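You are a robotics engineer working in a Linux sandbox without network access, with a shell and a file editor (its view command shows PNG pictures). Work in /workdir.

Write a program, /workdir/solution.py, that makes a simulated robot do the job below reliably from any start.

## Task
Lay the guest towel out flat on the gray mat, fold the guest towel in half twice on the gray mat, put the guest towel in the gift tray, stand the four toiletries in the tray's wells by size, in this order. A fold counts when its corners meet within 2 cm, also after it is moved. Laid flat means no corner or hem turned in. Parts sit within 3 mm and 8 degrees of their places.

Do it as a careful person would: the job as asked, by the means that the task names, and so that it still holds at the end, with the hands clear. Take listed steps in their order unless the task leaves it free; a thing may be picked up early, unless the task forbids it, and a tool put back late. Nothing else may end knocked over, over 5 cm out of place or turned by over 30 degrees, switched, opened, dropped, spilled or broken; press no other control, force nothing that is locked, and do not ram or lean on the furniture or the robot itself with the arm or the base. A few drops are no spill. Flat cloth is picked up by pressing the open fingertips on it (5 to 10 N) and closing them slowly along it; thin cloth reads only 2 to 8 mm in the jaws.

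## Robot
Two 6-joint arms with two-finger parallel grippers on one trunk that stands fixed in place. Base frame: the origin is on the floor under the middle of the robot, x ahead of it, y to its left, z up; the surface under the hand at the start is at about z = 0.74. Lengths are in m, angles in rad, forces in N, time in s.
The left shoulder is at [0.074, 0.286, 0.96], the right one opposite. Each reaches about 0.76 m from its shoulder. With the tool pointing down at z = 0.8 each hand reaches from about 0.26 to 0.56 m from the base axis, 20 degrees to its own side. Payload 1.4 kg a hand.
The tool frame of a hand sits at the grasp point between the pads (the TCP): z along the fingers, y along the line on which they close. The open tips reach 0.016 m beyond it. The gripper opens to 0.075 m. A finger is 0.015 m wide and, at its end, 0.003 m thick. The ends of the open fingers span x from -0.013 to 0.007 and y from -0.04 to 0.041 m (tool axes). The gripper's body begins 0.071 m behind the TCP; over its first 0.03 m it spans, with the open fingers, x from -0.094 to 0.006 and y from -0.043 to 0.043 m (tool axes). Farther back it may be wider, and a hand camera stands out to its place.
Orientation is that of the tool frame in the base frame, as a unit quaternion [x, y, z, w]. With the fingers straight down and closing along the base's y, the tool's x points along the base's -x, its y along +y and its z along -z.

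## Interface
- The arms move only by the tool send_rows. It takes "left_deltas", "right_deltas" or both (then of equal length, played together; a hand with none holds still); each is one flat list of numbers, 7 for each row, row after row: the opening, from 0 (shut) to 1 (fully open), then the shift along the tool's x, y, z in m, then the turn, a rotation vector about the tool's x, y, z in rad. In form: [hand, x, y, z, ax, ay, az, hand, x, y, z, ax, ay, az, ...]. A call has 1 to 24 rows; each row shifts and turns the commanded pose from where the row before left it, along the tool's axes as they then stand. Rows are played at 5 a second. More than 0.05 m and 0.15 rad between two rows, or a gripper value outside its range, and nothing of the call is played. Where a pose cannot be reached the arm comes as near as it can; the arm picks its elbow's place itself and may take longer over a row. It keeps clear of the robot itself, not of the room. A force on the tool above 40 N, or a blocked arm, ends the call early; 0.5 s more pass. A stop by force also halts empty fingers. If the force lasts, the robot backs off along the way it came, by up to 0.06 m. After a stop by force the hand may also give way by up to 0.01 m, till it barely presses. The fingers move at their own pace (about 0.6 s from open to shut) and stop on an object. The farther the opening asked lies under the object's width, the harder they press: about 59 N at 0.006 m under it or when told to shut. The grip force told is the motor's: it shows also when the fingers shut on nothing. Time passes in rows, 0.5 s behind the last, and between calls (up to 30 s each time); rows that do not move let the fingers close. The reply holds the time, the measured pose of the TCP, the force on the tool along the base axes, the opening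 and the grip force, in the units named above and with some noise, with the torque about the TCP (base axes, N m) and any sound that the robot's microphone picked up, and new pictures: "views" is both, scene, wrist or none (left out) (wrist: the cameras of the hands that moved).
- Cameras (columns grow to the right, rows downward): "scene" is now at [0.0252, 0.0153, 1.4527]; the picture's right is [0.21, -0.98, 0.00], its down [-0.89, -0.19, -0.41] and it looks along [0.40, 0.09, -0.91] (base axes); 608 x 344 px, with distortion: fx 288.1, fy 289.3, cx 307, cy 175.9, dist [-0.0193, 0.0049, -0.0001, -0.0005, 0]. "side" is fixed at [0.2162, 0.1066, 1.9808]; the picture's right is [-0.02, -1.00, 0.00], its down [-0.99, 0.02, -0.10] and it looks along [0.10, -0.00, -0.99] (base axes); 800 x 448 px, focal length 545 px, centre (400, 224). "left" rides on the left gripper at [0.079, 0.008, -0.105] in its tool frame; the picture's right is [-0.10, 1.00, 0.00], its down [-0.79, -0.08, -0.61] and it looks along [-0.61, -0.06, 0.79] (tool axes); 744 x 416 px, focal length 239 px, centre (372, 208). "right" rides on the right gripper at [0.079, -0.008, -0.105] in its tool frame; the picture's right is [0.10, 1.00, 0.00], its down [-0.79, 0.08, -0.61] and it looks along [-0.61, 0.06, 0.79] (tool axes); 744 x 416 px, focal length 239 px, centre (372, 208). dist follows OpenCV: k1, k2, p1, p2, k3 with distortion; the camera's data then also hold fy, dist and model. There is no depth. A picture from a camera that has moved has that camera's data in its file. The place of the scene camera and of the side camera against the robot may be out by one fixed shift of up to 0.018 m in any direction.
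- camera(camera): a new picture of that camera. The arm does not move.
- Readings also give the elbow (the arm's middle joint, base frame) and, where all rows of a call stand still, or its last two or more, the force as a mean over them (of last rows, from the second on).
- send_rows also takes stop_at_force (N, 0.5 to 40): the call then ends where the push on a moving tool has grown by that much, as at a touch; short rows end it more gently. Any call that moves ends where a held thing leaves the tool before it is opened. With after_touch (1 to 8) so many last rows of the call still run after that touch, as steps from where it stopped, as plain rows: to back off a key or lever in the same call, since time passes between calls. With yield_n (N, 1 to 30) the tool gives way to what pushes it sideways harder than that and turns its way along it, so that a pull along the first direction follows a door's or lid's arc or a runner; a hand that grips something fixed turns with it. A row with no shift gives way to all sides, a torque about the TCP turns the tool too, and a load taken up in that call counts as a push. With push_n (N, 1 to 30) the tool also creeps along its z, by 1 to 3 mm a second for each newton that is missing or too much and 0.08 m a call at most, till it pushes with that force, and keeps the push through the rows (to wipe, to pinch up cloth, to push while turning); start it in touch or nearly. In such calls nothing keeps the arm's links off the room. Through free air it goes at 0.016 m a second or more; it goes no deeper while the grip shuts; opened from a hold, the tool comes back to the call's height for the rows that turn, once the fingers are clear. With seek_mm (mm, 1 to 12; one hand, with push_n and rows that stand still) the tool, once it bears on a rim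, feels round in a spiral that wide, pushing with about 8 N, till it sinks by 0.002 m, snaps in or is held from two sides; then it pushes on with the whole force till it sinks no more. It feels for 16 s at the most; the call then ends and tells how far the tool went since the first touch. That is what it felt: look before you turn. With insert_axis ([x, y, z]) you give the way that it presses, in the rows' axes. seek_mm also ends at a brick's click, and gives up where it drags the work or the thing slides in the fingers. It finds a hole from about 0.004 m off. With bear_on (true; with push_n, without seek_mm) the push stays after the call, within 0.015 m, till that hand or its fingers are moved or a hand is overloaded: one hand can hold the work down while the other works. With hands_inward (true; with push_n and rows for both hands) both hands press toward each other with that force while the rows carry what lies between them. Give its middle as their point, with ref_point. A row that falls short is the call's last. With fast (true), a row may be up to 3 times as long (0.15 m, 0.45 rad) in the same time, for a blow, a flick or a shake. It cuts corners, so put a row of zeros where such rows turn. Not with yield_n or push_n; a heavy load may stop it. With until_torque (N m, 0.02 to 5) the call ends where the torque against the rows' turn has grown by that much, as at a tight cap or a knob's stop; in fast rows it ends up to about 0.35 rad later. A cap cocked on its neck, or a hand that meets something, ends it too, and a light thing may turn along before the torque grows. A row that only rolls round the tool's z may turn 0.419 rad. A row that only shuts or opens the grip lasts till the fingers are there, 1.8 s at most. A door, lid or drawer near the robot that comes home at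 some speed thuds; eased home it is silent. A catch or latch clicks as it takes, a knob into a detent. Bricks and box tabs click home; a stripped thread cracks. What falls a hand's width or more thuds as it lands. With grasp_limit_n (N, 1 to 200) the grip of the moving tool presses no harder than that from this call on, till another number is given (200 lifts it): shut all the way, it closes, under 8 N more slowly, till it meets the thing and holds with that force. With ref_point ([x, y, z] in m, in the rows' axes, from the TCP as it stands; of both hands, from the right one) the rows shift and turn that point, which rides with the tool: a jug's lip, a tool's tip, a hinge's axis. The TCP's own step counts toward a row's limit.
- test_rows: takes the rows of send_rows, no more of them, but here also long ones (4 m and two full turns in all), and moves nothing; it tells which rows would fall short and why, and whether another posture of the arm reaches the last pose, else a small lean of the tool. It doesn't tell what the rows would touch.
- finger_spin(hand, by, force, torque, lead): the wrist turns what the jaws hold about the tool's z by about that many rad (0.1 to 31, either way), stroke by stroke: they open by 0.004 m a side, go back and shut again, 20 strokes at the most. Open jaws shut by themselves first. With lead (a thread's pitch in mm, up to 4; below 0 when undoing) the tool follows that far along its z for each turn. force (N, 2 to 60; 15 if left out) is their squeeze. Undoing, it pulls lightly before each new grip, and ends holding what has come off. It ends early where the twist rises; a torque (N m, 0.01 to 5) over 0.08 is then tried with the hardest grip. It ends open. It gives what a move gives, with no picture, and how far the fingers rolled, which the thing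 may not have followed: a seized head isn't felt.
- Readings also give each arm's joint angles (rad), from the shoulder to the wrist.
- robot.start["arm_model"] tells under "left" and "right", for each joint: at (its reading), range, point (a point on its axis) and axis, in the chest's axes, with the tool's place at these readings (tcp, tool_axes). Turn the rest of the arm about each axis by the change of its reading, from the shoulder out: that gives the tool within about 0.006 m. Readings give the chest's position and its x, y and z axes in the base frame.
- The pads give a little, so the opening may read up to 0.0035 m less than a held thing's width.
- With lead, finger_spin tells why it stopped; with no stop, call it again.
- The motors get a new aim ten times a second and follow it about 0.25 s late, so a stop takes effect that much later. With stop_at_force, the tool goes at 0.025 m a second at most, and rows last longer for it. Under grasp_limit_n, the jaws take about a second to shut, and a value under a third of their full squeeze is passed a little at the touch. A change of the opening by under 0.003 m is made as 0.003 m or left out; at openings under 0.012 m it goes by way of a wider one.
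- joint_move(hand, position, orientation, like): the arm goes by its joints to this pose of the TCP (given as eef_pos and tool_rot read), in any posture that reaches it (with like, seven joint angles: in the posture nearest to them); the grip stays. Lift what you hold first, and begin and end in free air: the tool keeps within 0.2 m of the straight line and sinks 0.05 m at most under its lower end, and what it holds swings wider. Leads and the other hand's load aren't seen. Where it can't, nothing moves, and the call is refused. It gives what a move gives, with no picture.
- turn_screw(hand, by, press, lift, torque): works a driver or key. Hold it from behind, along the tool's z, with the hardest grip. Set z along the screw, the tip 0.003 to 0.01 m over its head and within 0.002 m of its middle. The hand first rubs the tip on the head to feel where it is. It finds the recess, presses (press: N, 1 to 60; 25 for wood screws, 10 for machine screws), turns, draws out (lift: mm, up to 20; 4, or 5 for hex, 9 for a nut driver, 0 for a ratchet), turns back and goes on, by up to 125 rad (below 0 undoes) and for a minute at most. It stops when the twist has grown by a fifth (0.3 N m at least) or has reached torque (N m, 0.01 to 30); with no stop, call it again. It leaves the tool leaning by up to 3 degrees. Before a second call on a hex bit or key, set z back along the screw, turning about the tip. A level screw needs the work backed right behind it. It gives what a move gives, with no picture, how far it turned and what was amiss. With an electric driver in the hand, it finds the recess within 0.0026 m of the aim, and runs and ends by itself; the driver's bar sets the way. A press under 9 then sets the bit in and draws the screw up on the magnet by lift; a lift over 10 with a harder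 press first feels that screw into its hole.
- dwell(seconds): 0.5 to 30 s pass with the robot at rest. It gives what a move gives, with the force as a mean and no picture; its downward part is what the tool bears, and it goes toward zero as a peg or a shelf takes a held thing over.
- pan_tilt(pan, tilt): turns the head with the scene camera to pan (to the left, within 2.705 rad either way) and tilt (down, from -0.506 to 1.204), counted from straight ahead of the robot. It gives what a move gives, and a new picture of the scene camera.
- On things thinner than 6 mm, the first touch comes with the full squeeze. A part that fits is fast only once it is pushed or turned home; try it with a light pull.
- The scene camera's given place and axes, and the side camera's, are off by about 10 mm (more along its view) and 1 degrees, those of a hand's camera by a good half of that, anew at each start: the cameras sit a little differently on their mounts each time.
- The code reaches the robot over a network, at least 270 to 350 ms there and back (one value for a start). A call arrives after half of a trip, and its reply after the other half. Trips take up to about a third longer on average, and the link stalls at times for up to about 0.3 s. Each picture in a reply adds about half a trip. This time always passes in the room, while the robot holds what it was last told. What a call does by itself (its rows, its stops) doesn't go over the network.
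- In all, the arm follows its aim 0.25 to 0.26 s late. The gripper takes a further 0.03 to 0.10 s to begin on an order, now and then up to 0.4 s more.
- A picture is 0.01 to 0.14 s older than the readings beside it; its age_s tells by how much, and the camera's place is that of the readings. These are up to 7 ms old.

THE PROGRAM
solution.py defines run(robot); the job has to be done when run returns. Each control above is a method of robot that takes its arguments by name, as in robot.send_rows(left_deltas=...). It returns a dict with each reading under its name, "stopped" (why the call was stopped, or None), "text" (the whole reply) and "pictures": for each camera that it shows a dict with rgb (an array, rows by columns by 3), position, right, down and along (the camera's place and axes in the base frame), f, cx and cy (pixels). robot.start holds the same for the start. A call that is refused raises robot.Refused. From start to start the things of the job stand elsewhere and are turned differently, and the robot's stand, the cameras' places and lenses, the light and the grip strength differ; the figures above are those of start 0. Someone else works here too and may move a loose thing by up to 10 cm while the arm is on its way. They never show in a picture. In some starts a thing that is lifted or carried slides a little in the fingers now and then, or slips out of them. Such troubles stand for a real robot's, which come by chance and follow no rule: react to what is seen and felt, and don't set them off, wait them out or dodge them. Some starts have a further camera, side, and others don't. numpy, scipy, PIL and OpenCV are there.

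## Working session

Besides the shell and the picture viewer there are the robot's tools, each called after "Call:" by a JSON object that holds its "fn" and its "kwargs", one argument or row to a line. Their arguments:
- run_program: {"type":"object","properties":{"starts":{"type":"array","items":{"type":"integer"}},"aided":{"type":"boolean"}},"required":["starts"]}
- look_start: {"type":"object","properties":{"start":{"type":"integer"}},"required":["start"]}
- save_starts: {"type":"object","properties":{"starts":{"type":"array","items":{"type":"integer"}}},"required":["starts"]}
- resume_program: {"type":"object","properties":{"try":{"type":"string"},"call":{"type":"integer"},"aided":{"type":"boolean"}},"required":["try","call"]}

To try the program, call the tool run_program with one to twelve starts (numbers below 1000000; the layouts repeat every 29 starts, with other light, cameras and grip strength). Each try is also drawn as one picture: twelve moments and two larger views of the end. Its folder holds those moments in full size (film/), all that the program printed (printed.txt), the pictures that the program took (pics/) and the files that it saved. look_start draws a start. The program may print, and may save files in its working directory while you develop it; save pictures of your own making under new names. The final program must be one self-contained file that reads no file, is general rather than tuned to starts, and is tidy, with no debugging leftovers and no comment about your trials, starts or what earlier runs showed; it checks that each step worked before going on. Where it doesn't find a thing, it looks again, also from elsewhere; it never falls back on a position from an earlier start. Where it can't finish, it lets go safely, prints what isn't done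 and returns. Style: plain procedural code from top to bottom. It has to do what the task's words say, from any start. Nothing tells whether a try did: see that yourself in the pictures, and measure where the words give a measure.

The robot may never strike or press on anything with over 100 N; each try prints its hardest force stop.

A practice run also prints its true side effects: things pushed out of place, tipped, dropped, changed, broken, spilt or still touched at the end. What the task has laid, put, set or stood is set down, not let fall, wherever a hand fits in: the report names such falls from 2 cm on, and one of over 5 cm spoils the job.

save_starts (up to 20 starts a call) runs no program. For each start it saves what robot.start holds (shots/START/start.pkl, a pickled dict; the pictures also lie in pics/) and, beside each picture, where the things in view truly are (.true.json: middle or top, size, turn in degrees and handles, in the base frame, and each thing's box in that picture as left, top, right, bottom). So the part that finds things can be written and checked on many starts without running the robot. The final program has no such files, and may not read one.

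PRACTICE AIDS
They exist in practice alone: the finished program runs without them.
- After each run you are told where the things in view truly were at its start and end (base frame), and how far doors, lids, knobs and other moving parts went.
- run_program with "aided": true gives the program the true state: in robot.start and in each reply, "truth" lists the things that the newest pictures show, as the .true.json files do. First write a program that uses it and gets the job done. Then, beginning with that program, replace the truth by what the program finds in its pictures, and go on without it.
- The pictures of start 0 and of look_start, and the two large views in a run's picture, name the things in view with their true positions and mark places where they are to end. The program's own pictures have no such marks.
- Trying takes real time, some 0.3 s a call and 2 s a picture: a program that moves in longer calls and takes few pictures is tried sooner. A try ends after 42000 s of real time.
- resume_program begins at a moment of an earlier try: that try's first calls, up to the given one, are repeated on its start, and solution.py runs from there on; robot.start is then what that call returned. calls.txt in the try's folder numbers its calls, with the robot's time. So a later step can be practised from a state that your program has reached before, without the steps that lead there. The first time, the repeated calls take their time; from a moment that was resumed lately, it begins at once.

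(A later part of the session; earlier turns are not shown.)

```bash
cd /workdir; cat src/e_tray.py src/j_things.py; cat tools/looks.py tools/summ.py
```

```text
# ---------------------------------------------------------------- the tray

TRAY_HALF = np.array([0.127, 0.12])
BOARD_HALF = np.array([0.165, 0.135])
WALL, BOARD_TOP, FLOOR, STRIP_TOP, RIM = 0.005, 0.75, 0.7565, 0.769, 0.774
STRIP, WELL_LINE, COMPARTMENT = 0.0507, 0.0862, np.array([-0.036, 0.0])
WELLS = {"pot": (0.0818, 0.026), "vial": (0.0199, 0.0153), "tube": (-0.0381, 0.0193), "balm": (-0.092, 0.0113)}


def tray_edges(pose, seen_from):
    """The tray's outline; its frame's x runs from the towel's compartment to the wells."""
    local = in_frame(seen_from, pose)
    count = 24 if seen_from[2] > 1.2 else 48
    rows = []
    for n in np.array([[1.0, 0, 0], [-1, 0, 0], [0, 1, 0], [0, -1, 0]]):
        t = at(left_of(n), 0.0)
        out, half = np.abs(n[:2]) @ TRAY_HALF, np.abs(t[:2]) @ TRAY_HALF
        beyond = local @ n[:2] - out
        a, b = n * out - t * half, n * out + t * half
        z = BOARD_TOP + 0.001 if beyond > 0 else RIM
        rows.append(straight_edge(at(a, z), at(b, z), n, TRAY, beyond < 0.03 or count > 24, count))
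        rows.append(straight_edge(at(a, RIM), at(b, RIM), n, LIGHT, beyond > 0.012, count))
        a, b = n * (out - WALL) - t * (half - WALL), n * (out - WALL) + t * (half - WALL)
        a[0], b[0] = min(a[0], STRIP), min(b[0], STRIP)
        shown, top = local @ n[:2] < a @ n - 0.03, STRIP_TOP if n[0] > 0 else RIM
        rows.append(straight_edge(at(a, top), at(b, top), -n, LIGHT, shown))
        rows.append(straight_edge(at(a, FLOOR), at(b, FLOOR), n, LIGHT, shown))
    for along, radius in WELLS.values():
        centre = np.array([WELL_LINE, along])
        n = at(ray(heading(centre - local) + np.linspace(-1.1, 1.1, 14)), 0.0)
        slant = length(centre - local) / (seen_from[2] - RIM)
        rows.append(edge(at(centre, STRIP_TOP) + n * radius, at(left_of(n), 0.0), -n, LIGHT, slant > 0.2))
        rows.append(edge(at(centre, FLOOR) + n * radius, at(left_of(n), 0.0), n, LIGHT, 0.2 < slant < 80 * radius)[3:-3])
    rows = np.vstack(rows)
    rows[:, :9] = (rows[:, :9].reshape(-1, 3) @ turn(UP * pose[2]).T).reshape(-1, 9)
    rows[:, :2] += pose[:2]
    return rows


def tray_solids(pose):
    """The tray as boxes that the hands keep clear of."""
    (u, v), wall = TRAY_HALF, WALL / 2
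    boxes = [((0, 0), (u, v), FLOOR), (((u + STRIP) / 2, 0), ((u - STRIP) / 2, v), STRIP_TOP)]
    for sign in (1, -1):
        boxes += [((sign * (u - wall), 0), (wall, v), RIM), ((0, sign * (v - wall)), (u, wall), RIM)]
    return {f"tray {k}": (np.append(from_frame(middle, pose), pose[2]), np.array(half), 0.0, top)
            for k, (middle, half, top) in enumerate(boxes)}


def fit_tray(view, pose, windows=(4, 3, 2), spread=(0.02, 0.02, 0.1)):
    pose, counts = fit_outlines([(lambda x: (view, tray_edges(x, view["p"])), range(3))], pose, spread, windows)
    return pose, counts[0]


def find_tray(view):
    grid = plan_grid(0.006, (0.1, -0.5), (0.85, 0.8))
    brown = sample(view["maps"][TRAY], project(view, at(grid, RIM - 0.005)))
    brown *= box_distance(in_frame(grid, state["mat"]), MAT) < 0.12

    def pattern(local):
        d = box_distance(local, TRAY_HALF)
        return [0.5 * share(d < 0) + 0.5 * share((d < 0) & (d > -0.02)) - share((d > 0) & (d < 0.02))]
    rough, score = best_match([brown], grid, pattern, 0.2, np.radians(np.arange(0, 90, 3)))
    if score < 0.4:
        return None
    fits = [fit_tray(view, rough + [0, 0, k * np.pi / 2], (6, 4, 3, 2)) for k in range(4)]
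    pose, counts = max(fits, key=lambda fit: fit[1][1] / max(fit[1][0], 1))
    return pose if counts[1] > 0.3 * counts[0] else None


def find_board(view, tray):
    """The dark board that tray and toiletries stand on; the robot's plate may hide its near side."""
    grid = plan_grid(0.005, (0.0, -0.5), (0.85, 0.8))
    light = sample(view["light"], project(view, at(grid, BOARD_TOP)))
    off_mat = box_distance(in_frame(grid, state["mat"]), MAT)
    dark = ramp(np.percentile(light[off_mat < 0], 75) - light, 0.3, 0.55) - 0.5
    dark *= (box_distance(in_frame(grid, tray), TRAY_HALF) > 0.012) & (off_mat < 0.02) & (grid[..., 0] > 0.2)

    def pattern(local):
        d = box_distance(local, BOARD_HALF)
        return [share((d < 0) & (d > -0.03)) + share(d < 0) - share((d > 0) & (d < 0.015))]
    pose, score = best_match([dark.astype(np.float32)], grid, pattern, 0.24, state["mat"][2] + np.radians(np.arange(-15, 16, 3)))
    clear = {**view, "hidden": view["maps"][TRAY] > 0.5}
    sight = (lambda x: (clear, rectangle_edges(x, BOARD_HALF, BOARD_TOP, LIGHT, 1, 40)), range(3))
    return fit_outlines([sight], pose, (0.02, 0.02, 0.05), (6, 4, 3))[0] if score > 0.1 else None


# ---------------------------------------------------------------- seeing the toiletries

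# the body's radius and length; the cap's radius and lower end; the whole height; how deep the fingertips reach down;
# how high the foot's rounded edge shows
TOILETRIES = {"pot": (0.0253, 0.035, 0.0255, 0.035, 0.046, 0.022, 0.001),
              "tube": (0.0185, 0.049, 0.0175, 0.0515, 0.058, 0.028, 0.0),
              "vial": (0.0142, 0.043, 0.0108, 0.0525, 0.07, 0.04, 0.002),
              "balm": (0.0108, 0.044, 0.011, 0.045, 0.065, 0.03, 0.001)}


def own_colour(view, name):
    """How much each pixel looks like this toiletry's telling colour: gold, teal, dark red or pink."""
    red, yellow = view["red"], view["yellow"]
    if name == "pot":
        return ramp(yellow - red, 0.2, 0.42)
    if name == "tube":
        return ramp(-red, 0.06, 0.18)
    reddish = ramp(red - yellow, 0.18, 0.42) * ramp(red + 0.5 * yellow, 0.08, 0.24)
    return reddish * ramp(red, 0.75, 0.55) if name == "balm" else reddish


def upright(axis):
    """Axes whose z is this axis."""
    return Rotation.align_vectors([axis], [UP])[0].as_matrix()


def thing_outline(name, eye):
    """Points and tangents of the edges that a toiletry shows to an eye, all in its own frame."""
    radius, shoulder, cap, neck, height, _, heel = TOILETRIES[name]
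    parts, points, tangents = ((radius, heel, shoulder), (cap, neck, height)), [], []
    for r, z in ((radius, heel), (cap, neck), (cap, height)):
        out = ray(np.arange(0, 2 * np.pi, 0.002 / r))
        points.append(at(out * r, z))
        tangents.append(at(left_of(out), 0.0))
    for r, low, high in parts:
        heights = np.arange(low + 0.001, high, 0.002)
        for side in ray(heading(eye) + np.array([1, -1]) * np.arccos(min(r / length(eye[:2]), 1))):
            points.append(at(np.tile(side * r, (len(heights), 1)), heights))
            tangents.append(np.tile(UP, (len(heights), 1)))
    points, tangents = np.vstack(points), np.vstack(tangents)
    sight = points[:, None] + unit(eye - points)[:, None] * np.arange(1, 40)[:, None] * 0.0015
    hidden = sum((length(sight[..., :2]) < r - 0.0003) & (sight[..., 2] > low) & (sight[..., 2] < high) for r, low, high in parts)
    return points[~hidden.any(1)], tangents[~hidden.any(1)]


def grain(layers, faint):
    """The edges in layers of a picture as two maps: the cosine and the sine of twice their direction."""
    dx, dy = (np.dstack([cv2.Sobel(layer, cv2.CV_32F, *order) / 8 for layer in layers]) for order in ((1, 0), (0, 1)))
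    strength = length(np.dstack([dx, dy])) + 1e-6
    ridge = (strength / cv2.dilate(strength, np.ones((5, 5), np.uint8))) ** 2
    return np.dstack([(dy ** 2 - dx ** 2).sum(2), -2 * (dx * dy).sum(2)]) * (ridge / strength / np.hypot(strength, faint))[..., None]


def fit_thing(view, name, foot, axes, spread):
    """A toiletry's foot and axes as a picture tells, and how well its outline then lies on edges.

    The spread is that of its middle along its own axes, and of its tilts about the first two."""
    edges = grain([view["light"], 2 * view["red"], 2 * view["yellow"]], 0.04)
    edges += 0.6 * grain([cv2.GaussianBlur(own_colour(view, name), (0, 0), 0.8)], 0.15)
    half, chance = UP * TOILETRIES[name][4] / 2, np.random.default_rng(0)
    mean, shape = np.zeros(5), np.diag(spread) * 1.3
    for count, blur in zip([5000, 2000] + [400] * 8, np.geomspace(2.0, 0.6, 10)):
        tried = mean + chance.normal(size=(count, 5)) @ shape.T * (np.arange(count) > 0)[:, None]
        turned = axes @ Rotation.from_rotvec(tried[:, 2:] @ np.eye(3, k=-1)).as_matrix()
        feet = foot + (tried[:, :3] + half) @ axes.T - turned @ half
        points, tangents = thing_outline(name, (view["p"] - feet[0]) @ turned[0])
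        pixels = project(view, feet[:, None] + points @ turned.transpose(0, 2, 1))
        run = project(view, feet[0] + (points + tangents * 1e-3) @ turned[0].T) - pixels[0]
        twice = ray(2 * np.arctan2(run[:, 1], run[:, 0])) * length(run)[:, None] / length(run).sum()
        soft = cv2.GaussianBlur(edges, (0, 0), blur) * np.hypot(blur, 1)
        agrees = sum(sample(soft[..., k], pixels) @ twice[:, k] for k in range(2))
        best = tried[np.argsort(0.012 * ((tried / spread) ** 2).sum(1) - agrees)[:30]]
        mean, shape = best[:5].mean(0), np.linalg.cholesky(1.3 * np.cov(best.T) + 0.05 * shape @ shape.T)
    return feet[0], turned[0], agrees[0]


def ground(xy):
    """The height of what a toiletry would rest on at this place."""
    return max([MAT_TOP] + [top for name, (pose, half, _, top) in state["solids"].items()
                            if name not in TOILETRIES and box_distance(in_frame(xy, pose), half) < 0])


def thing_pixels(view, name, foot, axes):
    """The pixels that show a toiletry's body, and those that show its cap."""
    radius, _, top_radius, neck, height = TOILETRIES[name][:5]
    ring = ray(np.arange(16) * np.pi / 8)
    body, cap = (covered(view, foot + np.vstack([at(ring * r, a), at(ring * r, b)]) @ axes.T)
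                 for r, a, b in ((radius, 0.0, neck), (top_radius, neck, height)))
    return (body & ~cap, cap) if (view["p"] - foot) @ axes[:, 2] > neck else (body, cap & ~body)


def find_thing(view, name, middle, size):
    """The foot and axes of a toiletry that stands or lies around a place, or None."""
    radius, height = TOILETRIES[name][::4]
    own = (own_colour(view, name) * ~view["hidden"]).astype(np.float32)
    grid = plan_grid(0.004, middle - size, middle + size)
    blobs = ndimage.gaussian_filter(sample(own, project(view, at(grid, RIM))), 2)
    peaks = (blobs == ndimage.maximum_filter(blobs, 11)) & (blobs > 0.05)
    best = 0.4, None
    for spot in grid[peaks][np.argsort(-blobs[peaks])[:3]]:
        pixel = project(view, at(spot, RIM))
        reach = int(0.06 * view["f"][0] / max((at(spot, RIM) - view["p"]) @ view["R"][:, 2], 0.08))

        def patch(image, times):
            return cv2.getRectSubPix(image.astype(np.float32), (2 * times * reach + 1,) * 2, tuple(np.round(pixel)))
        layers = [patch(image, 2) for image in (own, own, view["light"])]
        for axis in (UP, *at(ray(np.arange(24) * np.pi / 12), 0.0)):
            axes, level = upright(axis), ground(spot) + (height / 2 if axis[2] else radius)
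            centre = on_level(view, np.round(pixel), level)
            body, cap = (patch(part, 1) > 0.5 for part in thing_pixels(view, name, centre - axis * height / 2, axes))
            coloured = {"pot": cap, "balm": body | cap}.get(name, body)
            contrast = (share(cap) - share(body)) * min(cap.sum(), body.sum(), 1)
            inside, around, shade = (cv2.filter2D(layer, -1, weights.astype(np.float32))[reach:-reach, reach:-reach]
                                     for layer, weights in zip(layers, (coloured, grown(body | cap, reach // 3), contrast)))
            fits = inside / (0.3 * coloured.sum() + 0.7 * around + 1)
            score = fits * (1 + 0.4 * np.clip(shade, -1, 1)) * (1 + 0.15 * axis[2])
            if score.max() > best[0]:
                shift = np.array(np.unravel_index(score.argmax(), score.shape))[::-1] - reach
                best = score.max(), (on_level(view, np.round(pixel) + shift, level) - axis * height / 2, axes)
    state['score']=best[0]
    return best[1]


def note_thing(name, foot, axes):
    """Keep a toiletry's pose, and the room that it takes."""
    radius, height = TOILETRIES[name][::4]
    axis = axes[:, 2]
    middle, flat = foot + axis * height / 2, length(axis[:2])
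    state["things"][name] = foot, axes
    state["solids"][name] = (np.append(middle[:2], heading(axis)), np.array([height / 2 * flat, 0.0]), radius,
                             middle[2] + height / 2 * abs(axis[2]) + radius * flat)


def without_things(view, names):
    """The picture with these toiletries blanked out."""
    parts = [part for name in names for part in thing_pixels(view, name, *state["things"][name])]
    return {**view, "hidden": view["hidden"] | grown(np.any(parts, 0), 2)} if parts else view
# top-down crops of every scene look in the flattening, with true corners: looks.py RUN [first [count]]
import sys,re,glob,os,pickle,numpy as np,cv2
sys.path.insert(0,'/workdir/tools'); import viz
from ev import runs
def trace(d):
    tr=[]
    with open(d+'/trace.pkl','rb') as f:
        while True:
            try: tr.append(pickle.load(f))
            except EOFError: return tr
def topview(d,e,cam,c,mid,half=0.27,px=200,z=0.745):
    f=[x for x in e['files'] if cam in x][0]; im=cv2.imread(f'{d}/pics/{f}'); q={k:(np.array(v) if isinstance(v,list) else v) for k,v in e['reply']['pictures'][cam].items()}
    g=np.linspace(half,-half,px); X,Y=np.meshgrid(g+mid[0],g+mid[1],indexing='ij'); P=np.stack([X,Y,X*0+z],-1).reshape(-1,3)
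    uv=(viz.proj(q,P)-0.5).reshape(px,px,2).astype(np.float32); o=cv2.remap(im,uv[...,0],uv[...,1],cv2.INTER_LINEAR)
    for n,p in zip('ABCD',c):
        u=(int((half-(p[1]-mid[1]))/2/half*px),int((half-(p[0]-mid[0]))/2/half*px)); cv2.circle(o,u,2,(0,0,255),-1); cv2.putText(o,n,(u[0]+3,u[1]-2),0,0.4,(0,0,0),1)
    return o
if __name__=='__main__':
    first=int(sys.argv[2]) if len(sys.argv)>2 else 1; cnt=int(sys.argv[3]) if len(sys.argv)>3 else 1; tiles=[]
    for R in sys.argv[1].split(','):
      for d in (runs(R) if len(R)==3 else ['/workdir/runs/'+R]):
        tr=trace(d); n=0; L=[]
        for l in open(d+'/log.txt'):
            if l.startswith('  #'): n=int(l.split()[0][1:])
            m=re.match(r'\[(\d+)\] look TOWEL (\[\[.*\]\]) open ([\d.]+)',l)
            if m: L.append((n,np.array(eval(m.group(2))),m.group(3)))
        mat=tr[-1]['st']['mat']
        for k in range(first,first+cnt):
            if k>=len(L): tiles.append(np.zeros((260,260,3),np.uint8)); continue
            n,c,o=L[k]; t=topview(d,tr[n],'scene',c,[mat[0],mat[1]+0.12],0.3,260); cv2.putText(t,d.split('start')[-1]+f' {k} {o}',(2,12),0,0.45,(0,0,0),1); tiles.append(t)
    while len(tiles)%6: tiles.append(tiles[0]*0)
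    cv2.imwrite('/workdir/tmp/m.png',np.vstack([np.hstack(tiles[i:i+6]) for i in range(0,len(tiles),6)]))
import sys,re,glob,os,numpy as np
for d in sorted(glob.glob(f'/workdir/runs/{sys.argv[1]}_start*'),key=lambda s:int(s.split('start')[-1])):
    out=[]
    for l in open(d+'/log.txt'):
        m=re.match(r'\[(\d+)\] ([\w ]+?) TOWEL (\[\[.*\]\]) open ([\d.]+)',l)
        if m:
            c=np.array(eval(m.group(3))); t=m.group(2)
            if t.startswith('look'): out.append(f'L{float(m.group(4))*100:.0f}')
            elif t in('hung1','seesaw','shaken','hung2'): out.append(f'{t[0]+t[-1]}:{np.linalg.norm(c[0]-c[3])*100:.0f}')
            elif t=='fold1': 
                e=sorted(np.linalg.norm((c-np.roll(c,-1,0))[:,:2],axis=1))[:2]; out.append('F1 %.1f %.1f'%(e[0]*100,e[1]*100))
            elif t in('fold2','moved'): out.append('%s %.1f/%.1f'%(t,*[100*np.linalg.norm((c[:,None]-c)[...,:k],axis=-1).max() for k in(2,3)]))
        elif re.match(r'\[\d+\] closed',l): out.append(l.split()[2][0]+'%.1f'%(float(re.search(r'\] ([\d.]+) \[',l).group(1))*1000))
        elif re.match(r'\[\d+\] pair',l): out.append('('+l.split()[2]+')')
        elif re.match(r'\[\d+\] (MISS|FLAT)',l): out.append(l.split()[1])
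        elif 'passed its limit' in l: out.append('FORCE'+l.split()[0])
    print(os.path.basename(d)[9:],'v%d'%(int(d.split('start')[-1])//29%12),' '.join(out))
```

```bash
cd /workdir; cat src/k_wells.py
```

```text
# ---------------------------------------------------------------- standing the toiletries in their wells

SPINS = np.arange(24) * np.pi / 12
GRIP_FORCE = 40.0
NUDGES = np.array([[0, 0], [1, 0], [-1, 0], [0, 1], [0, -1]]) * 0.002


def note_tray(pose):
    state["tray"] = pose
    state["solids"].update(tray_solids(pose))
    if "towel" in state["solids"]:
        state["solids"]["towel"] = np.append(from_frame(COMPARTMENT, pose), pose[2]), np.array([0.06, 0.09]), 0.0, 0.795


def well(name, tray=None):
    return at(from_frame([WELL_LINE, WELLS[name][0]], state["tray"] if tray is None else tray), FLOOR)


def without_load(view):
    """The picture with the towel and the toiletries blanked out."""
    return without_things({**view, "hidden": view["hidden"] | grown(cloth(view) > 0.5, 2)}, state["things"])


def other_views():
    """Pictures of the table from the head and then from the hands, each taken only when it is asked for."""
    park(HANDS)
    yield look("scene")
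    for pan in (-0.3, 0.8):
        view = seen("scene", state["robot"].pan_tilt(pan=pan, tilt=1.1))
        state["robot"].pan_tilt(pan=0.3, tilt=1.1)
        yield view
    for hand, x, y in (("right", 0.36, -0.28), ("right", 0.33, -0.05), ("left", 0.33, 0.1), ("left", 0.36, 0.45)):
        travel({hand: ([x, y, 0.97], (bearing(hand, [x, y]), 0.0, 0.3))}, JAW, "wrist")
        view = seen(hand)
        park([hand])
        yield view


def shows(view, name, foot, axes):
    """Whether a picture has a toiletry's colour where it would be at this pose."""
    body, cap = thing_pixels(view, name, foot, axes)
    return own_colour(view, name)[grown(body | cap, 2)].sum() > 0.25 * (cap if name == "pot" else body).sum() > 1


def take_stock(stood):
    """Note anew where the tray and the toiletries are; returns those of the stood ones that are still in their wells."""
    known, tray = {}, None
    for view in other_views():
        if tray is None:
            tray = tray_near(without_load(view))
            if tray is not None and (length(tray - state["tray"]) > 0.03 or length(tray[:2] - state["tray"][:2]) > 0.008):
                note_tray(tray)
        for name in [name for name in ("pot", "tube", "balm", "vial") if name not in known]:
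            pose = (well(name), np.eye(3)) if name in stood else state["things"].get(name)
            if pose is None or not shows(view, name, *pose):
                pose = find_thing(without_things(view, known), name, state["mat"][:2], 0.7)
            if pose is not None:
                known[name] = pose
                note_thing(name, *pose)
        if tray is not None and len(known) == len(TOILETRIES):
            break
    state["things"] = known
    log("stock", tray, [(name, off_truth(name, *pose)) for name, pose in known.items()])
    return {name for name in stood if name in known and length(known[name][0][:2] - well(name)[:2]) < 0.02}


def tray_near(view):
    """The tray's pose in a picture: near where it was last seen, else anywhere; None if it doesn't show."""
    pose, counts = fit_tray(view, state["tray"], (6, 4, 3, 2))
    return pose if counts[1] > max(0.5 * counts[0], 40) else find_tray(view)


def grasp_pose(name, foot, axes, spin, lean):
    """The fingertips' middle and the hand's axes for a grasp across a toiletry's upper part."""
    R = axes @ grip_axes(np.stack(np.broadcast_arrays(spin, 0.0, lean), -1))
    return foot + axes[:, 2] * (TOILETRIES[name][4] - TOILETRIES[name][5] + 0.006) + R[..., 2] * 0.006, R


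def best_spin(hand, name, foot, axes, lean, spare):
    """The turn about a toiletry's axis that leaves arm, hand and camera the most room, and a cost that is above 10 if none does."""
    tips, R = grasp_pose(name, foot, axes, SPINS, lean)
    places = tips - R[..., 2] * TIP
    points = hand_points(hand, min(2 * TOILETRIES[name][0] + spare, JAW))
    margin = np.minimum(*(reach_margin(hand, places + UP * z, R) for z in (-0.005, 0.06)))
    room = clearance(places[:, None] + points @ R.transpose(0, 2, 1), [name]).min(1)
    low = foot + UP * 0.013 + unit(at(R[..., 0], 0.0)) * TOILETRIES[name][0]
    sight = low + np.linspace(0.1, 0.6, 8)[:, None, None] * (places + R @ [0.079, 0.0, -0.105] - low)
    cost = ramp(-margin, -0.4, 0) + 1.5 * ramp(-room, -0.012, 0) + 0.8 * ramp(-clearance(sight, [name]).min(0), -0.01, 0)
    cost += 0.1 * np.abs(joint_angles(hand, places, R)[0][:, 5]) + 10 * (margin < 0.08) + 10 * (room < -0.002)
    return SPINS[cost.argmin()], cost.min() + ramp(length(foot[:2] - arm_base(hand)), 0.4, 0.7)


def plan_move(name):
    """The hand and its lean that serve best to take a toiletry to its well, or to a bare place if it lies, and that place."""
    foot, axes = state["things"][name]
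    lying = axes[2, 2] < 0.5
    plans = []
    for hand in HANDS:
        for lean in (-0.9, -0.8, 0.8, 0.9, 1.0, 1.1) if lying else np.arange(-8, 10) * 0.1:
            cost = best_spin(hand, name, foot, axes, lean, 0.018)[1] + abs(lean - 0.1) + 3 * (lying and lean < 0)
            plans += [(cost + best_spin(hand, name, goal, np.eye(3), lean, 0.012)[1] + 2 * length(goal - foot), hand, lean, goal)
                      for goal in (free_spots(name) if lying else [well(name)])]
    plan = min(plans, key=lambda plan: plan[0])
    log("plan", name, plan)
    return plan[1:]


def free_spots(name):
    """Bare, level places near a toiletry, where it can be stood."""
    spots = plan_grid(0.02, (0.24, -0.25), (0.45, 0.45)).reshape(-1, 2)
    level = box_distance(in_frame(spots, state["mat"]), MAT) < -0.03
    for other, (pose, half, rounding, _) in state["solids"].items():
        beside = box_distance(in_frame(spots, pose), half) - rounding
        level &= np.abs(beside) > 0.03 if other == "board" else (beside > 0.045) | (other == name)
    nearest = np.argsort(length(spots[level] - state["things"][name][0][:2]))
    return [at(spot, ground(spot)) for spot in spots[level][nearest[:40:4]]]


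def close_look(hand, name):
    """Find a toiletry anew in the hand's newest picture; returns whether it is there."""
    view = seen(hand)
    others = {"vial", "balm"} & set(state["things"]) - {name}
    found = find_thing(without_things(view, others), name, state["things"][name][0][:2], 0.13)
    guesses = [pose for pose in (found, state["things"][name]) if pose is not None and shows(view, name, *pose)]
    if not guesses:
        return False
    foot, axes, agrees = max((fit_thing(view, name, *pose, np.array([0.005] * 3 + [0.12 if pose[1][2, 2] < 0.5 else 0.01] * 2))
                              for pose in guesses), key=lambda fit: fit[2])
    if agrees < 0.55:
        leaning = fit_thing(view, name, *guesses[0], np.array([0.007] * 3 + [0.22] * 2))
        foot, axes, agrees = leaning if leaning[2] > agrees + 0.2 else (foot, axes, agrees)
    if axes[2, 2] < 0.5 and name == "balm":
        ends = foot + np.array([np.linspace(0.004, 0.016, 9), np.linspace(0.049, 0.061, 9)])[..., None] * axes[:, 2]
        pinkness = np.median(sample(view["red"] - view["yellow"], project(view, ends)), 1)
        if pinkness[0] > pinkness[1]:
            foot, axes = foot + axes[:, 2] * TOILETRIES[name][4], axes * [-1, 1, -1]
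        log("pink", pinkness, axes[:, 2])
    log("close", name, round(state["score"], 2), len(guesses), round(agrees, 2), off_truth(name, foot, axes))
    if agrees > 0.4:
        note_thing(name, foot, axes)
    return agrees > 0.4


def approach(name):
    """Bring an open hand over a toiletry by sight; returns the hand, where it is to go and the pose for the grasp, or None."""
    plan = None
    for _ in range(6):
        before, height = state["things"][name], 0.012 if plan else 0.045
        hand, lean, goal = plan = plan or plan_move(name)
        tip, R = grasp_pose(name, *before, best_spin(hand, name, *before, lean, 0.018)[0], lean)
        park([other for other in HANDS if other != hand])
        there = travel({hand: (tip + UP * (TOILETRIES[name][5] + height), grip_angles(R))}, JAW, "wrist")
        if not there or not close_look(hand, name):
            return None
        foot, axes = state["things"][name]
        moved = length(foot - before[0]) + 0.03 * length(axes[:, 2] - before[1][:, 2])
        if moved > 0.03 or best_spin(hand, name, foot, axes, lean, 0.018)[1] > 10:
            plan = None
        elif height < 0.02 and moved < 0.014:
            return hand, goal, tip_step(*grasp_pose(name, foot, axes, heading(-(axes.T @ R)[:, 0]), lean))[:2]
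    return None


def pick(hand, name, p, R):
    """Grasp a toiletry at a pose; returns its foot and axes in the tool frame, or None."""
    width, over = 2 * TOILETRIES[name][0], measured(hand)[0][2] - p[2]
    correct({hand: (p + UP * over, R)})
    if not move({hand: [step(jaw=min(width + 0.018, JAW)), step(state["aim"][hand][0] - UP * over, rows=5), step(rows=2)]}):
        return None
    settle({hand: (p, R)}, 0.003, 1)
    move({hand: [step(jaw=0.0), step(rows=2)]}, grasp_limit_n=GRIP_FORCE, views="wrist")
    log("gripped", grip_width(hand), state["reply"][hand + "_finger_force"], measured(hand)[0] - p)
    (p, R), (foot, axes) = measured(hand), state["things"][name]
    pitch = np.arctan2(*(R.T @ axes)[::2, 2])
    return (R.T @ (foot - p) * [1, 0, 1], turn([0, pitch, 0]), 0.0) if abs(grip_width(hand) - width) < 0.007 else None


def in_hand(hand, name, held):
    """The held toiletry's foot and axes in the tool frame and their agreement with the hand's newest picture, or None."""
    view = seen(hand)
    p, R = view["tool"]
    fit = fit_thing(view, name, p + R @ held[0], R @ held[1], np.array([0.003, 0.001, 0.003, 0.01, 0.02]))
    if fit[2] < max(0.8 * held[2], 0.4):
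        slid = max((fit_thing(view, name, p + R @ held[0] - UP * drop, R @ held[1], np.array([0.008, 0.001, 0.008, 0.02, 0.2]))
                    for drop in (0.0, 0.022)), key=lambda fit: fit[2])
        log("slid", fit[2], slid[2])
        fit = slid if slid[2] > fit[2] + 0.12 else fit
    foot, axes, agrees = fit
    log("held", name, R.T @ (foot - p), R.T @ axes[:, 2], round(agrees, 2), off_truth(name, foot, axes))
    state["things"][name] = foot, axes
    return (R.T @ (foot - p), R.T @ axes, agrees) if agrees > 0.35 and grip_width(hand) > TOILETRIES[name][0] else None


def standing_pose(hand, held, foot):
    """The tool's pose, near its present one, that stands what it holds upright with its foot at a place."""
    R = measured(hand)[1]
    R = upright(R @ held[1][:, 2]).T @ R
    return foot - R @ held[0], R


def held_lean(held):
    return np.arctan2(-held[1][0, 2], -held[1][2, 2])


def bring(hand, name, held, goal):
    """Lift a held toiletry and carry it, with room under it to slide a little in the fingers, until it hangs over a place."""
    lean = held_lean(held)
    R = grip_axes([best_spin(hand, name, goal, np.eye(3), lean, 0.012)[0], 0.0, lean])
    tip = goal + UP * 0.055 + R @ (UP * TIP - held[0])
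    ring = held[0] + at(ray(SPINS[::2]) * TOILETRIES[name][0], 0.0) @ held[1].T
    points = np.vstack([ring, ring - held[1][:, 2] * 0.036, hand_points(hand, 2 * TOILETRIES[name][0])])
    start, first, last = aimed_tip(hand) + UP * 0.03, aimed_angles(hand), unwound(hand, tip, grip_angles(R))
    count = 4 + int(max(length(tip - start) / 0.025, length(last - first) / 0.15))
    places, angles = sweep(hand, start, tip, count), np.linspace(first, last, count + 1)
    lifts = np.arange(16) * 0.008
    needed = []
    for place, wish in zip(places, angles):
        p, R = air_step(hand, place, wish)[:2]
        around = p + points @ R.T + np.array([[0, 0, 0], [1, 1, 0], [1, -1, 0], [-1, 1, 0], [-1, -1, 0]])[:, None] * 0.004
        free = clearance(around + lifts[:, None, None, None] * UP, [name]).min((1, 2)) > 0.006
        needed.append(lifts[free.argmax() if free.any() else -1])
    places[:, 2] += ndimage.maximum_filter1d(needed, 5)
    log("bring", places[:, 2].max(), count)
    path = [tip_step(start, state["aim"][hand][1], rows=2)] + [air_step(hand, place, wish) for place, wish in zip(places, angles)]
    return move({hand: path + [air_step(hand, tip, last, rows=2), step(rows=3)]}, 0.04, "wrist")


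def well_in_view(hand, name):
    """Where the hand's newest picture shows the bottom of a toiletry's well, or None."""
    view = without_load(seen(hand))

    def sight(x):
        return nudged(view, np.array([x[4], x[5], 0, 0, 0, -x[3]])), tray_edges(x[:3], view["p"])
    for guess in (lambda: state["tray"], lambda: find_tray(view)):
        pose = guess()
        if pose is not None:
            x, counts = fit_outlines([(sight, range(6))], np.append(pose, [0, 0, 0]), [0.015, 0.015, 0.05, 0.005, 0.012, 0.012], (16, 11, 8, 5, 3, 2))
            log("tray", x - np.append(state["tray"], [0, 0, 0]), counts)
            if counts[0, 1] > max(0.6 * counts[0, 0], 30):
                note_tray(x[:3])
                fitted = sight(x)[0]
                return view["p"] + view["R"] @ fitted["R"].T @ (well(name) - fitted["p"])
    return None


def set_upright(hand, name, held, spot=None):
    """Carry the held toiletry to its well, or to a bare spot, line it up by sight and press it down; returns whether it is down."""
    misses, pushes = 0, 0
    if not bring(hand, name, held, well(name) if spot is None else spot):
        return False
    for _ in range(20):
        held = in_hand(hand, name, held)
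        bottom = held and (well_in_view(hand, name) if spot is None else spot)
        if bottom is None or pushes == len(NUDGES):
            return False
        p, R = measured(hand)
        foot, tilt = p + R @ held[0], np.arccos(min((R @ held[1])[2, 2], 1))
        off = foot - bottom - at(from_frame(NUDGES[pushes], np.array([0, 0, heading(R[:, 0])])), STRIP_TOP - FLOOR + 0.006)
        slack = (0.001 if spot is None else 0.004) + 0.0004 * misses
        log("well", off, round(tilt, 2), truth_in_well(name))
        misses += 1
        if length(off[:2]) > 0.025 or tilt > 0.25:
            bring(hand, name, held, bottom)
        elif length(off[:2]) > slack or abs(off[2]) > slack + 0.003 or tilt > 0.035 + 0.004 * misses:
            correct({hand: standing_pose(hand, held, foot - off)}, "wrist", 1.0 if misses < 4 else 0.6)
        else:
            move({hand: [step(rows=12)]}, push_n=6.0, insert_axis=(-state["aim"][hand][1][2]).tolist(), views=DEV_VIEWS)
            p, R = measured(hand)
            log("sunk", p + R @ held[0] - bottom, state["reply"][hand + "_ft_force"], truth_in_well(name))
            if spot is not None or (p + R @ held[0] - bottom)[2] < 0.005:
                return True
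            p = state["aim"][hand][0]
            move({hand: [step(p + UP * 0.022, rows=2), step(p + UP * 0.012, rows=2), step(rows=3)]}, views="wrist")
            misses, pushes = 0, pushes + 1
    return False


def release(hand, name):
    """Open the hand a little, and draw it up."""
    p, jaw = state["aim"][hand][0], min(2 * TOILETRIES[name][0] + 0.014, JAW)
    path = [step(jaw=jaw, rows=3), step(rows=2), step(p + UP * 0.02, rows=2), step(p + UP * 0.06), step(jaw=JAW, rows=3)]
    move({hand: path}, grasp_limit_n=200, views="wrist")


def in_well(hand, name):
    """Whether the hand's newest picture shows a toiletry upright and down in its well."""
    bottom = well_in_view(hand, name)
    if bottom is None:
        return False
    foot, _, agrees = fit_thing(seen(hand), name, bottom + UP * 0.003, np.eye(3), np.array([0.003, 0.003, 0.006, 0.01, 0.01]))
    log("in well", name, foot - bottom, agrees, truth_in_well(name))
    if agrees < 0.45 or length(foot[:2] - bottom[:2]) > 0.006 or foot[2] - bottom[2] > 0.008:
        return False
    note_thing(name, well(name), np.eye(3))
    return True


def stand_in_well(name):
    """One go at taking a toiletry to its well, or at standing it up if it lies; returns whether it is in its well."""
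    plan = approach(name)
    if plan is None:
        return False
    hand, goal, grasp = plan
    if length(state["things"][name][0][:2] - well(name)[:2]) < 0.02 and in_well(hand, name):
        return True
    spot = goal if state["things"][name][1][2, 2] < 0.5 else None
    held = pick(hand, name, *grasp)
    held = held and in_hand(hand, name, held)
    down = held and set_upright(hand, name, held, spot)
    if not down and grip_width(hand) > TOILETRIES[name][0]:
        held = held and in_hand(hand, name, held)
        if held:
            spot = min(free_spots(name), key=lambda spot: best_spin(hand, name, spot, np.eye(3), held_lean(held), 0.012)[1])
        if not held or not set_upright(hand, name, held, spot):
            move({hand: [step(rows=24)]}, push_n=3.0, insert_axis=(-state["aim"][hand][1][2]).tolist())
    release(hand, name)
    if down and spot is None and in_well(hand, name):
        return True
    close_look(hand, name)
    return False


def stand_toiletries():
    """Stand each toiletry in its well, the widest first; returns the names of those that aren't there in the end."""
    goes, stood = dict.fromkeys(TOILETRIES, 0), set()
    while True:
        stood = take_stock(stood)
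        to_do = [name for name in TOILETRIES if name in state["things"] and name not in stood and goes[name] < 6]
        if not to_do:
            return [name for name in TOILETRIES if name not in stood]
        for name in to_do:
            if dev_late(): return to_do
            goes[name] += 1
            if not stand_in_well(name):
                log("AGAIN", name)
                break
            log("DONE", name)
            stood.add(name)
```

View /workdir/tmp/m.png

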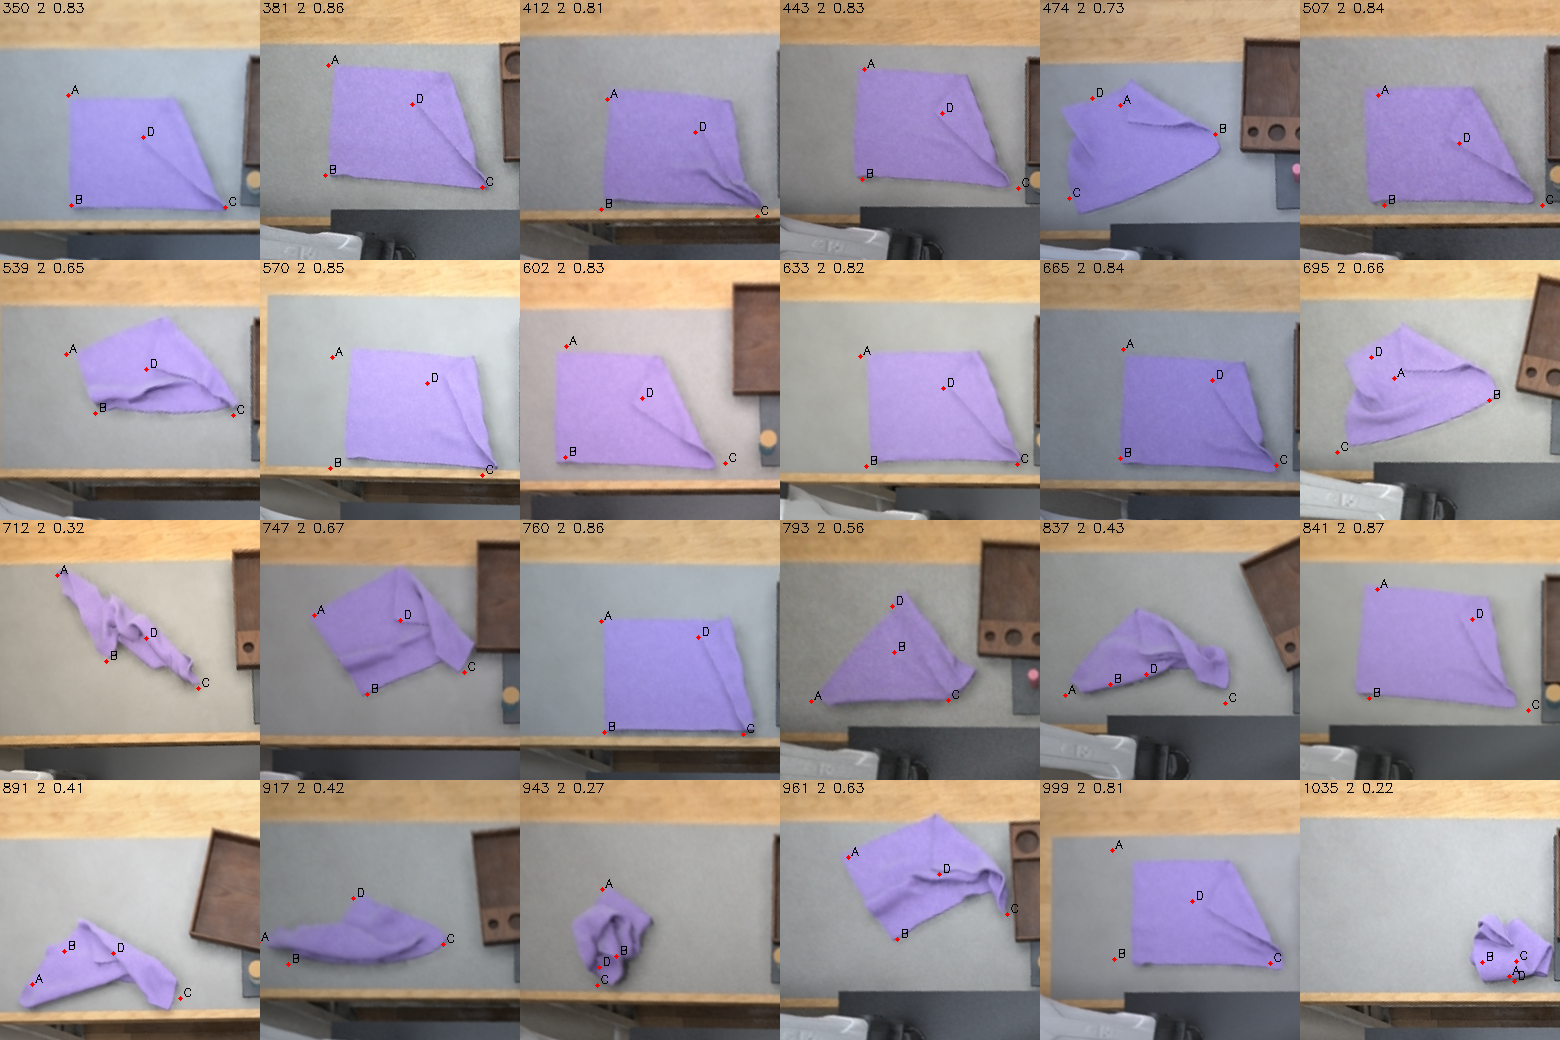

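```bash
cd /workdir; python3 tools/summ.py 024; python3 tools/summ.py 025
```

```text
350 v0 L31 l5.0 L68 (BC) r2.8 l3.1 h1:22 L83 (BC) r4.3 l4.0 h1:37 L100 FLAT r5.0 l2.8 F1 0.1 0.6 l8.7 fold2 2.1/2.2 l17.0
381 v1 L31 l6.0 L70 (BC) r4.8 l3.4 h1:20 L86 (BC) r2.4 l3.6 h1:36 L100 FLAT r3.1 l3.4 F1 0.8 2.2 l5.8 fold2 3.8/3.8 l17.0
412 v2 L31 l4.7 L73 (BC) r4.4 l3.6 h1:22 L81 (BC) r4.9 l3.2 h1:33 L93 (BC) r4.4 l2.9 h1:36 L100 FLAT r5.3 l3.8 F1 1.0 1.4
443 v3 L31 l3.7 L76 (BC) r4.7 l2.8 h1:21 L83 (BC) (-A) (C-) l4.0 L36 (BC) r2.2 l4.3 h1:35 MISS L97
474 v4 L31 l5.1 L61 (B-) (-A) (B-) (A-) l3.1 L73 (CB) (--) (--) (B-) r2.7 l2.7 h1:26 L79 (B-) r4.4 l7.1 h1:33 L99 FLAT r3.1 l4.8 F1 0.8 0.9
507 v5 L31 l3.1 L74 (BC) r2.6 l2.9 h1:21 L84 (BC) r5.2 l3.6 h1:37 L99 FLAT r4.9 l4.7 F1 0.9 1.0 l8.6 fold2 3.3/3.7 l13.8
539 v6 L31 l3.7 L65 (BC) r6.5 l0.0 l0.0 MISS L65 (C-) (-A) l6.0 MISS L23 (-B) (AB) (A-) (--) l6.3 L35
570 v7 L31 l3.6 L64 (BC) r5.6 l4.8 h1:22 L85 (BC) r4.8 l2.8 h1:35 L99 FLAT r5.0 l3.0 F1 0.8 1.6 l4.0 fold2 3.6/4.0 l22.4
602 v8 L31 l3.6 L61 (BC) r5.0 l2.9 h1:22 L83 (BC) r4.3 l6.5 h1:34 L98 FLAT r4.3 l3.2 F1 2.1 2.6 l7.2 fold2 5.1/5.1 l16.9
633 v9 L31 l4.2 L71 (BC) r6.3 l3.9 h1:20 L82 (BC) r4.8 l6.0 h1:30 L96 FLAT r3.0 l3.0 F1 0.4 0.9 l7.5 fold2 4.0/4.0 l14.7
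665 v10 L31 l4.4 L67 (BC) r5.3 l5.3 h1:21 L84 (BC) r4.6 l3.7 h1:36 L100 FLAT r4.4 l7.8 F1 0.5 1.9 l7.6 fold2 3.6/3.6 l33.8
695 v11 L31 l5.0 L65 (B-) (-A) (-A) (--) l2.7 L66 (CB) r3.8 l5.4 h1:34 L99 FLAT r3.4 l2.9 F1 0.4 1.2 l7.7 fold2 3.7/4.1 l15.7
712 v0 L31 l2.6 L61 (BC) r6.1 l1.9 h1:21 MISS L32 (BC) r6.1 l2.6 h1:33 L90 (B-) r7.7 l2.9 h1:37 L91 l4.5 L49 (-B) r5.4 l6.1 h1:26 L84
747 v1 L31 l5.0 L66 (BC) r4.0 MISS L67 (BC) r6.4 l3.2 h1:21 L82 (BC) r4.4 l7.8 h1:35 L99 FLAT r5.0 l4.4 F1 0.5 0.9 l8.4 fold2 2.9/3.7 l14.4
760 v2 L31 l6.9 L70 (BC) r7.8 l2.5 h1:23 L86 (BC) r3.9 l5.1 h1:23 L87 (BC) r3.5 l4.6 h1:32 L86 l6.7 MISS L22 (--) (-B) (--) (--) l6.4 L46
793 v3 L31 l4.2 L60 (AB) (A-) r3.9 l2.3 h1:34 L56 (-A) (A-) r7.0 l6.0 h1:36 L52 (A-) r7.3 l4.4 h1:36 L57 l4.4 L42 (DA) (DA) (A-) r3.1 l6.0 h1:37 L75
837 v4 L31 l3.1 L59 (AC) r5.7 l2.4 h1:20 L43 (AC) r5.3 l4.2 h1:20 L42 (AC) r2.9 l2.7 h1:20 L42 l5.2 L53 (AC) r3.6 l2.1 MISS L36
841 v5 L31 l3.4 L68 (BC) r4.8 l4.1 h1:22 L87 (BC) r2.4 l3.1 h1:36 L100 FLAT r4.8 l2.7 F1 0.8 1.8 l4.8 fold2 3.9/3.9 l14.6
891 v6 L31 l6.5 L59 (AB) (AC) r4.8 l2.4 h1:19 L41 (AC) r3.8 l6.7 h1:20 L44 (AC) r4.3 l4.3 h1:21 L44 l4.3 MISS L28 (--) (--) (--) (--) l8.6 L54
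917 v7 L31 l3.7 L60 (AC) r3.7 l5.3 MISS L42 (DA) (AC) l4.2 L43 (-A) (AD) (DA) l2.5 MISS L26 (--) (-D) (-D) (D-) l3.3 L47 (C-) (-C) (--) (--) l4.3 L54 (-C) r5.1 l6.2 h1:35 L70
943 v8 L31 l3.4 L63 (BC) (-C) (-A) (C-) l4.1 MISS L27 (A-) (--) (-A) (--) l6.8 L34 (-C) (A-) (C-) (-C) l4.1 MISS L22 (--) (--) (--) (--) l5.1 L40 (--) (C-) (--) r4.4 l4.8 h1:29 L51 (C-) r4.4 l6.5 h1:27 L53
961 v9 L31 l3.7 L63 (BC) r4.5 FORCE#32 MISS L63 (BC) (-A) (C-) (-B) l3.0 L56 (CB) r2.1 l2.7 MISS L37 (-B) r4.2 l4.0 h1:35 L57 (AC) (-B) r3.8 l4.5 h1:36 L56
999 v10 L31 l5.3 L69 (BC) r4.6 l5.5 h1:20 L81 (BC) r2.8 l4.1 h1:35 L100 FLAT r5.1 l5.1 F1 0.1 0.3 l8.5 fold2 2.1/2.8 FORCE#121 l15.6
1035 v11 L31 l3.4 L58 (BC) r7.3 l2.7 MISS L22 (--) (--) (--) (--) l5.2 MISS L23 (--) (--) (--) (--) l6.0 L42 (DA) r5.0 l2.7 h1:35 L99 FLAT r5.0 l5.5 F1 1.0 2.1 l8.4 fold2 2.0/2.9 l11.2
```

```bash
cd /workdir; python3 tools/looks.py 024,025 1 1; echo ok
```

```text
ok
```

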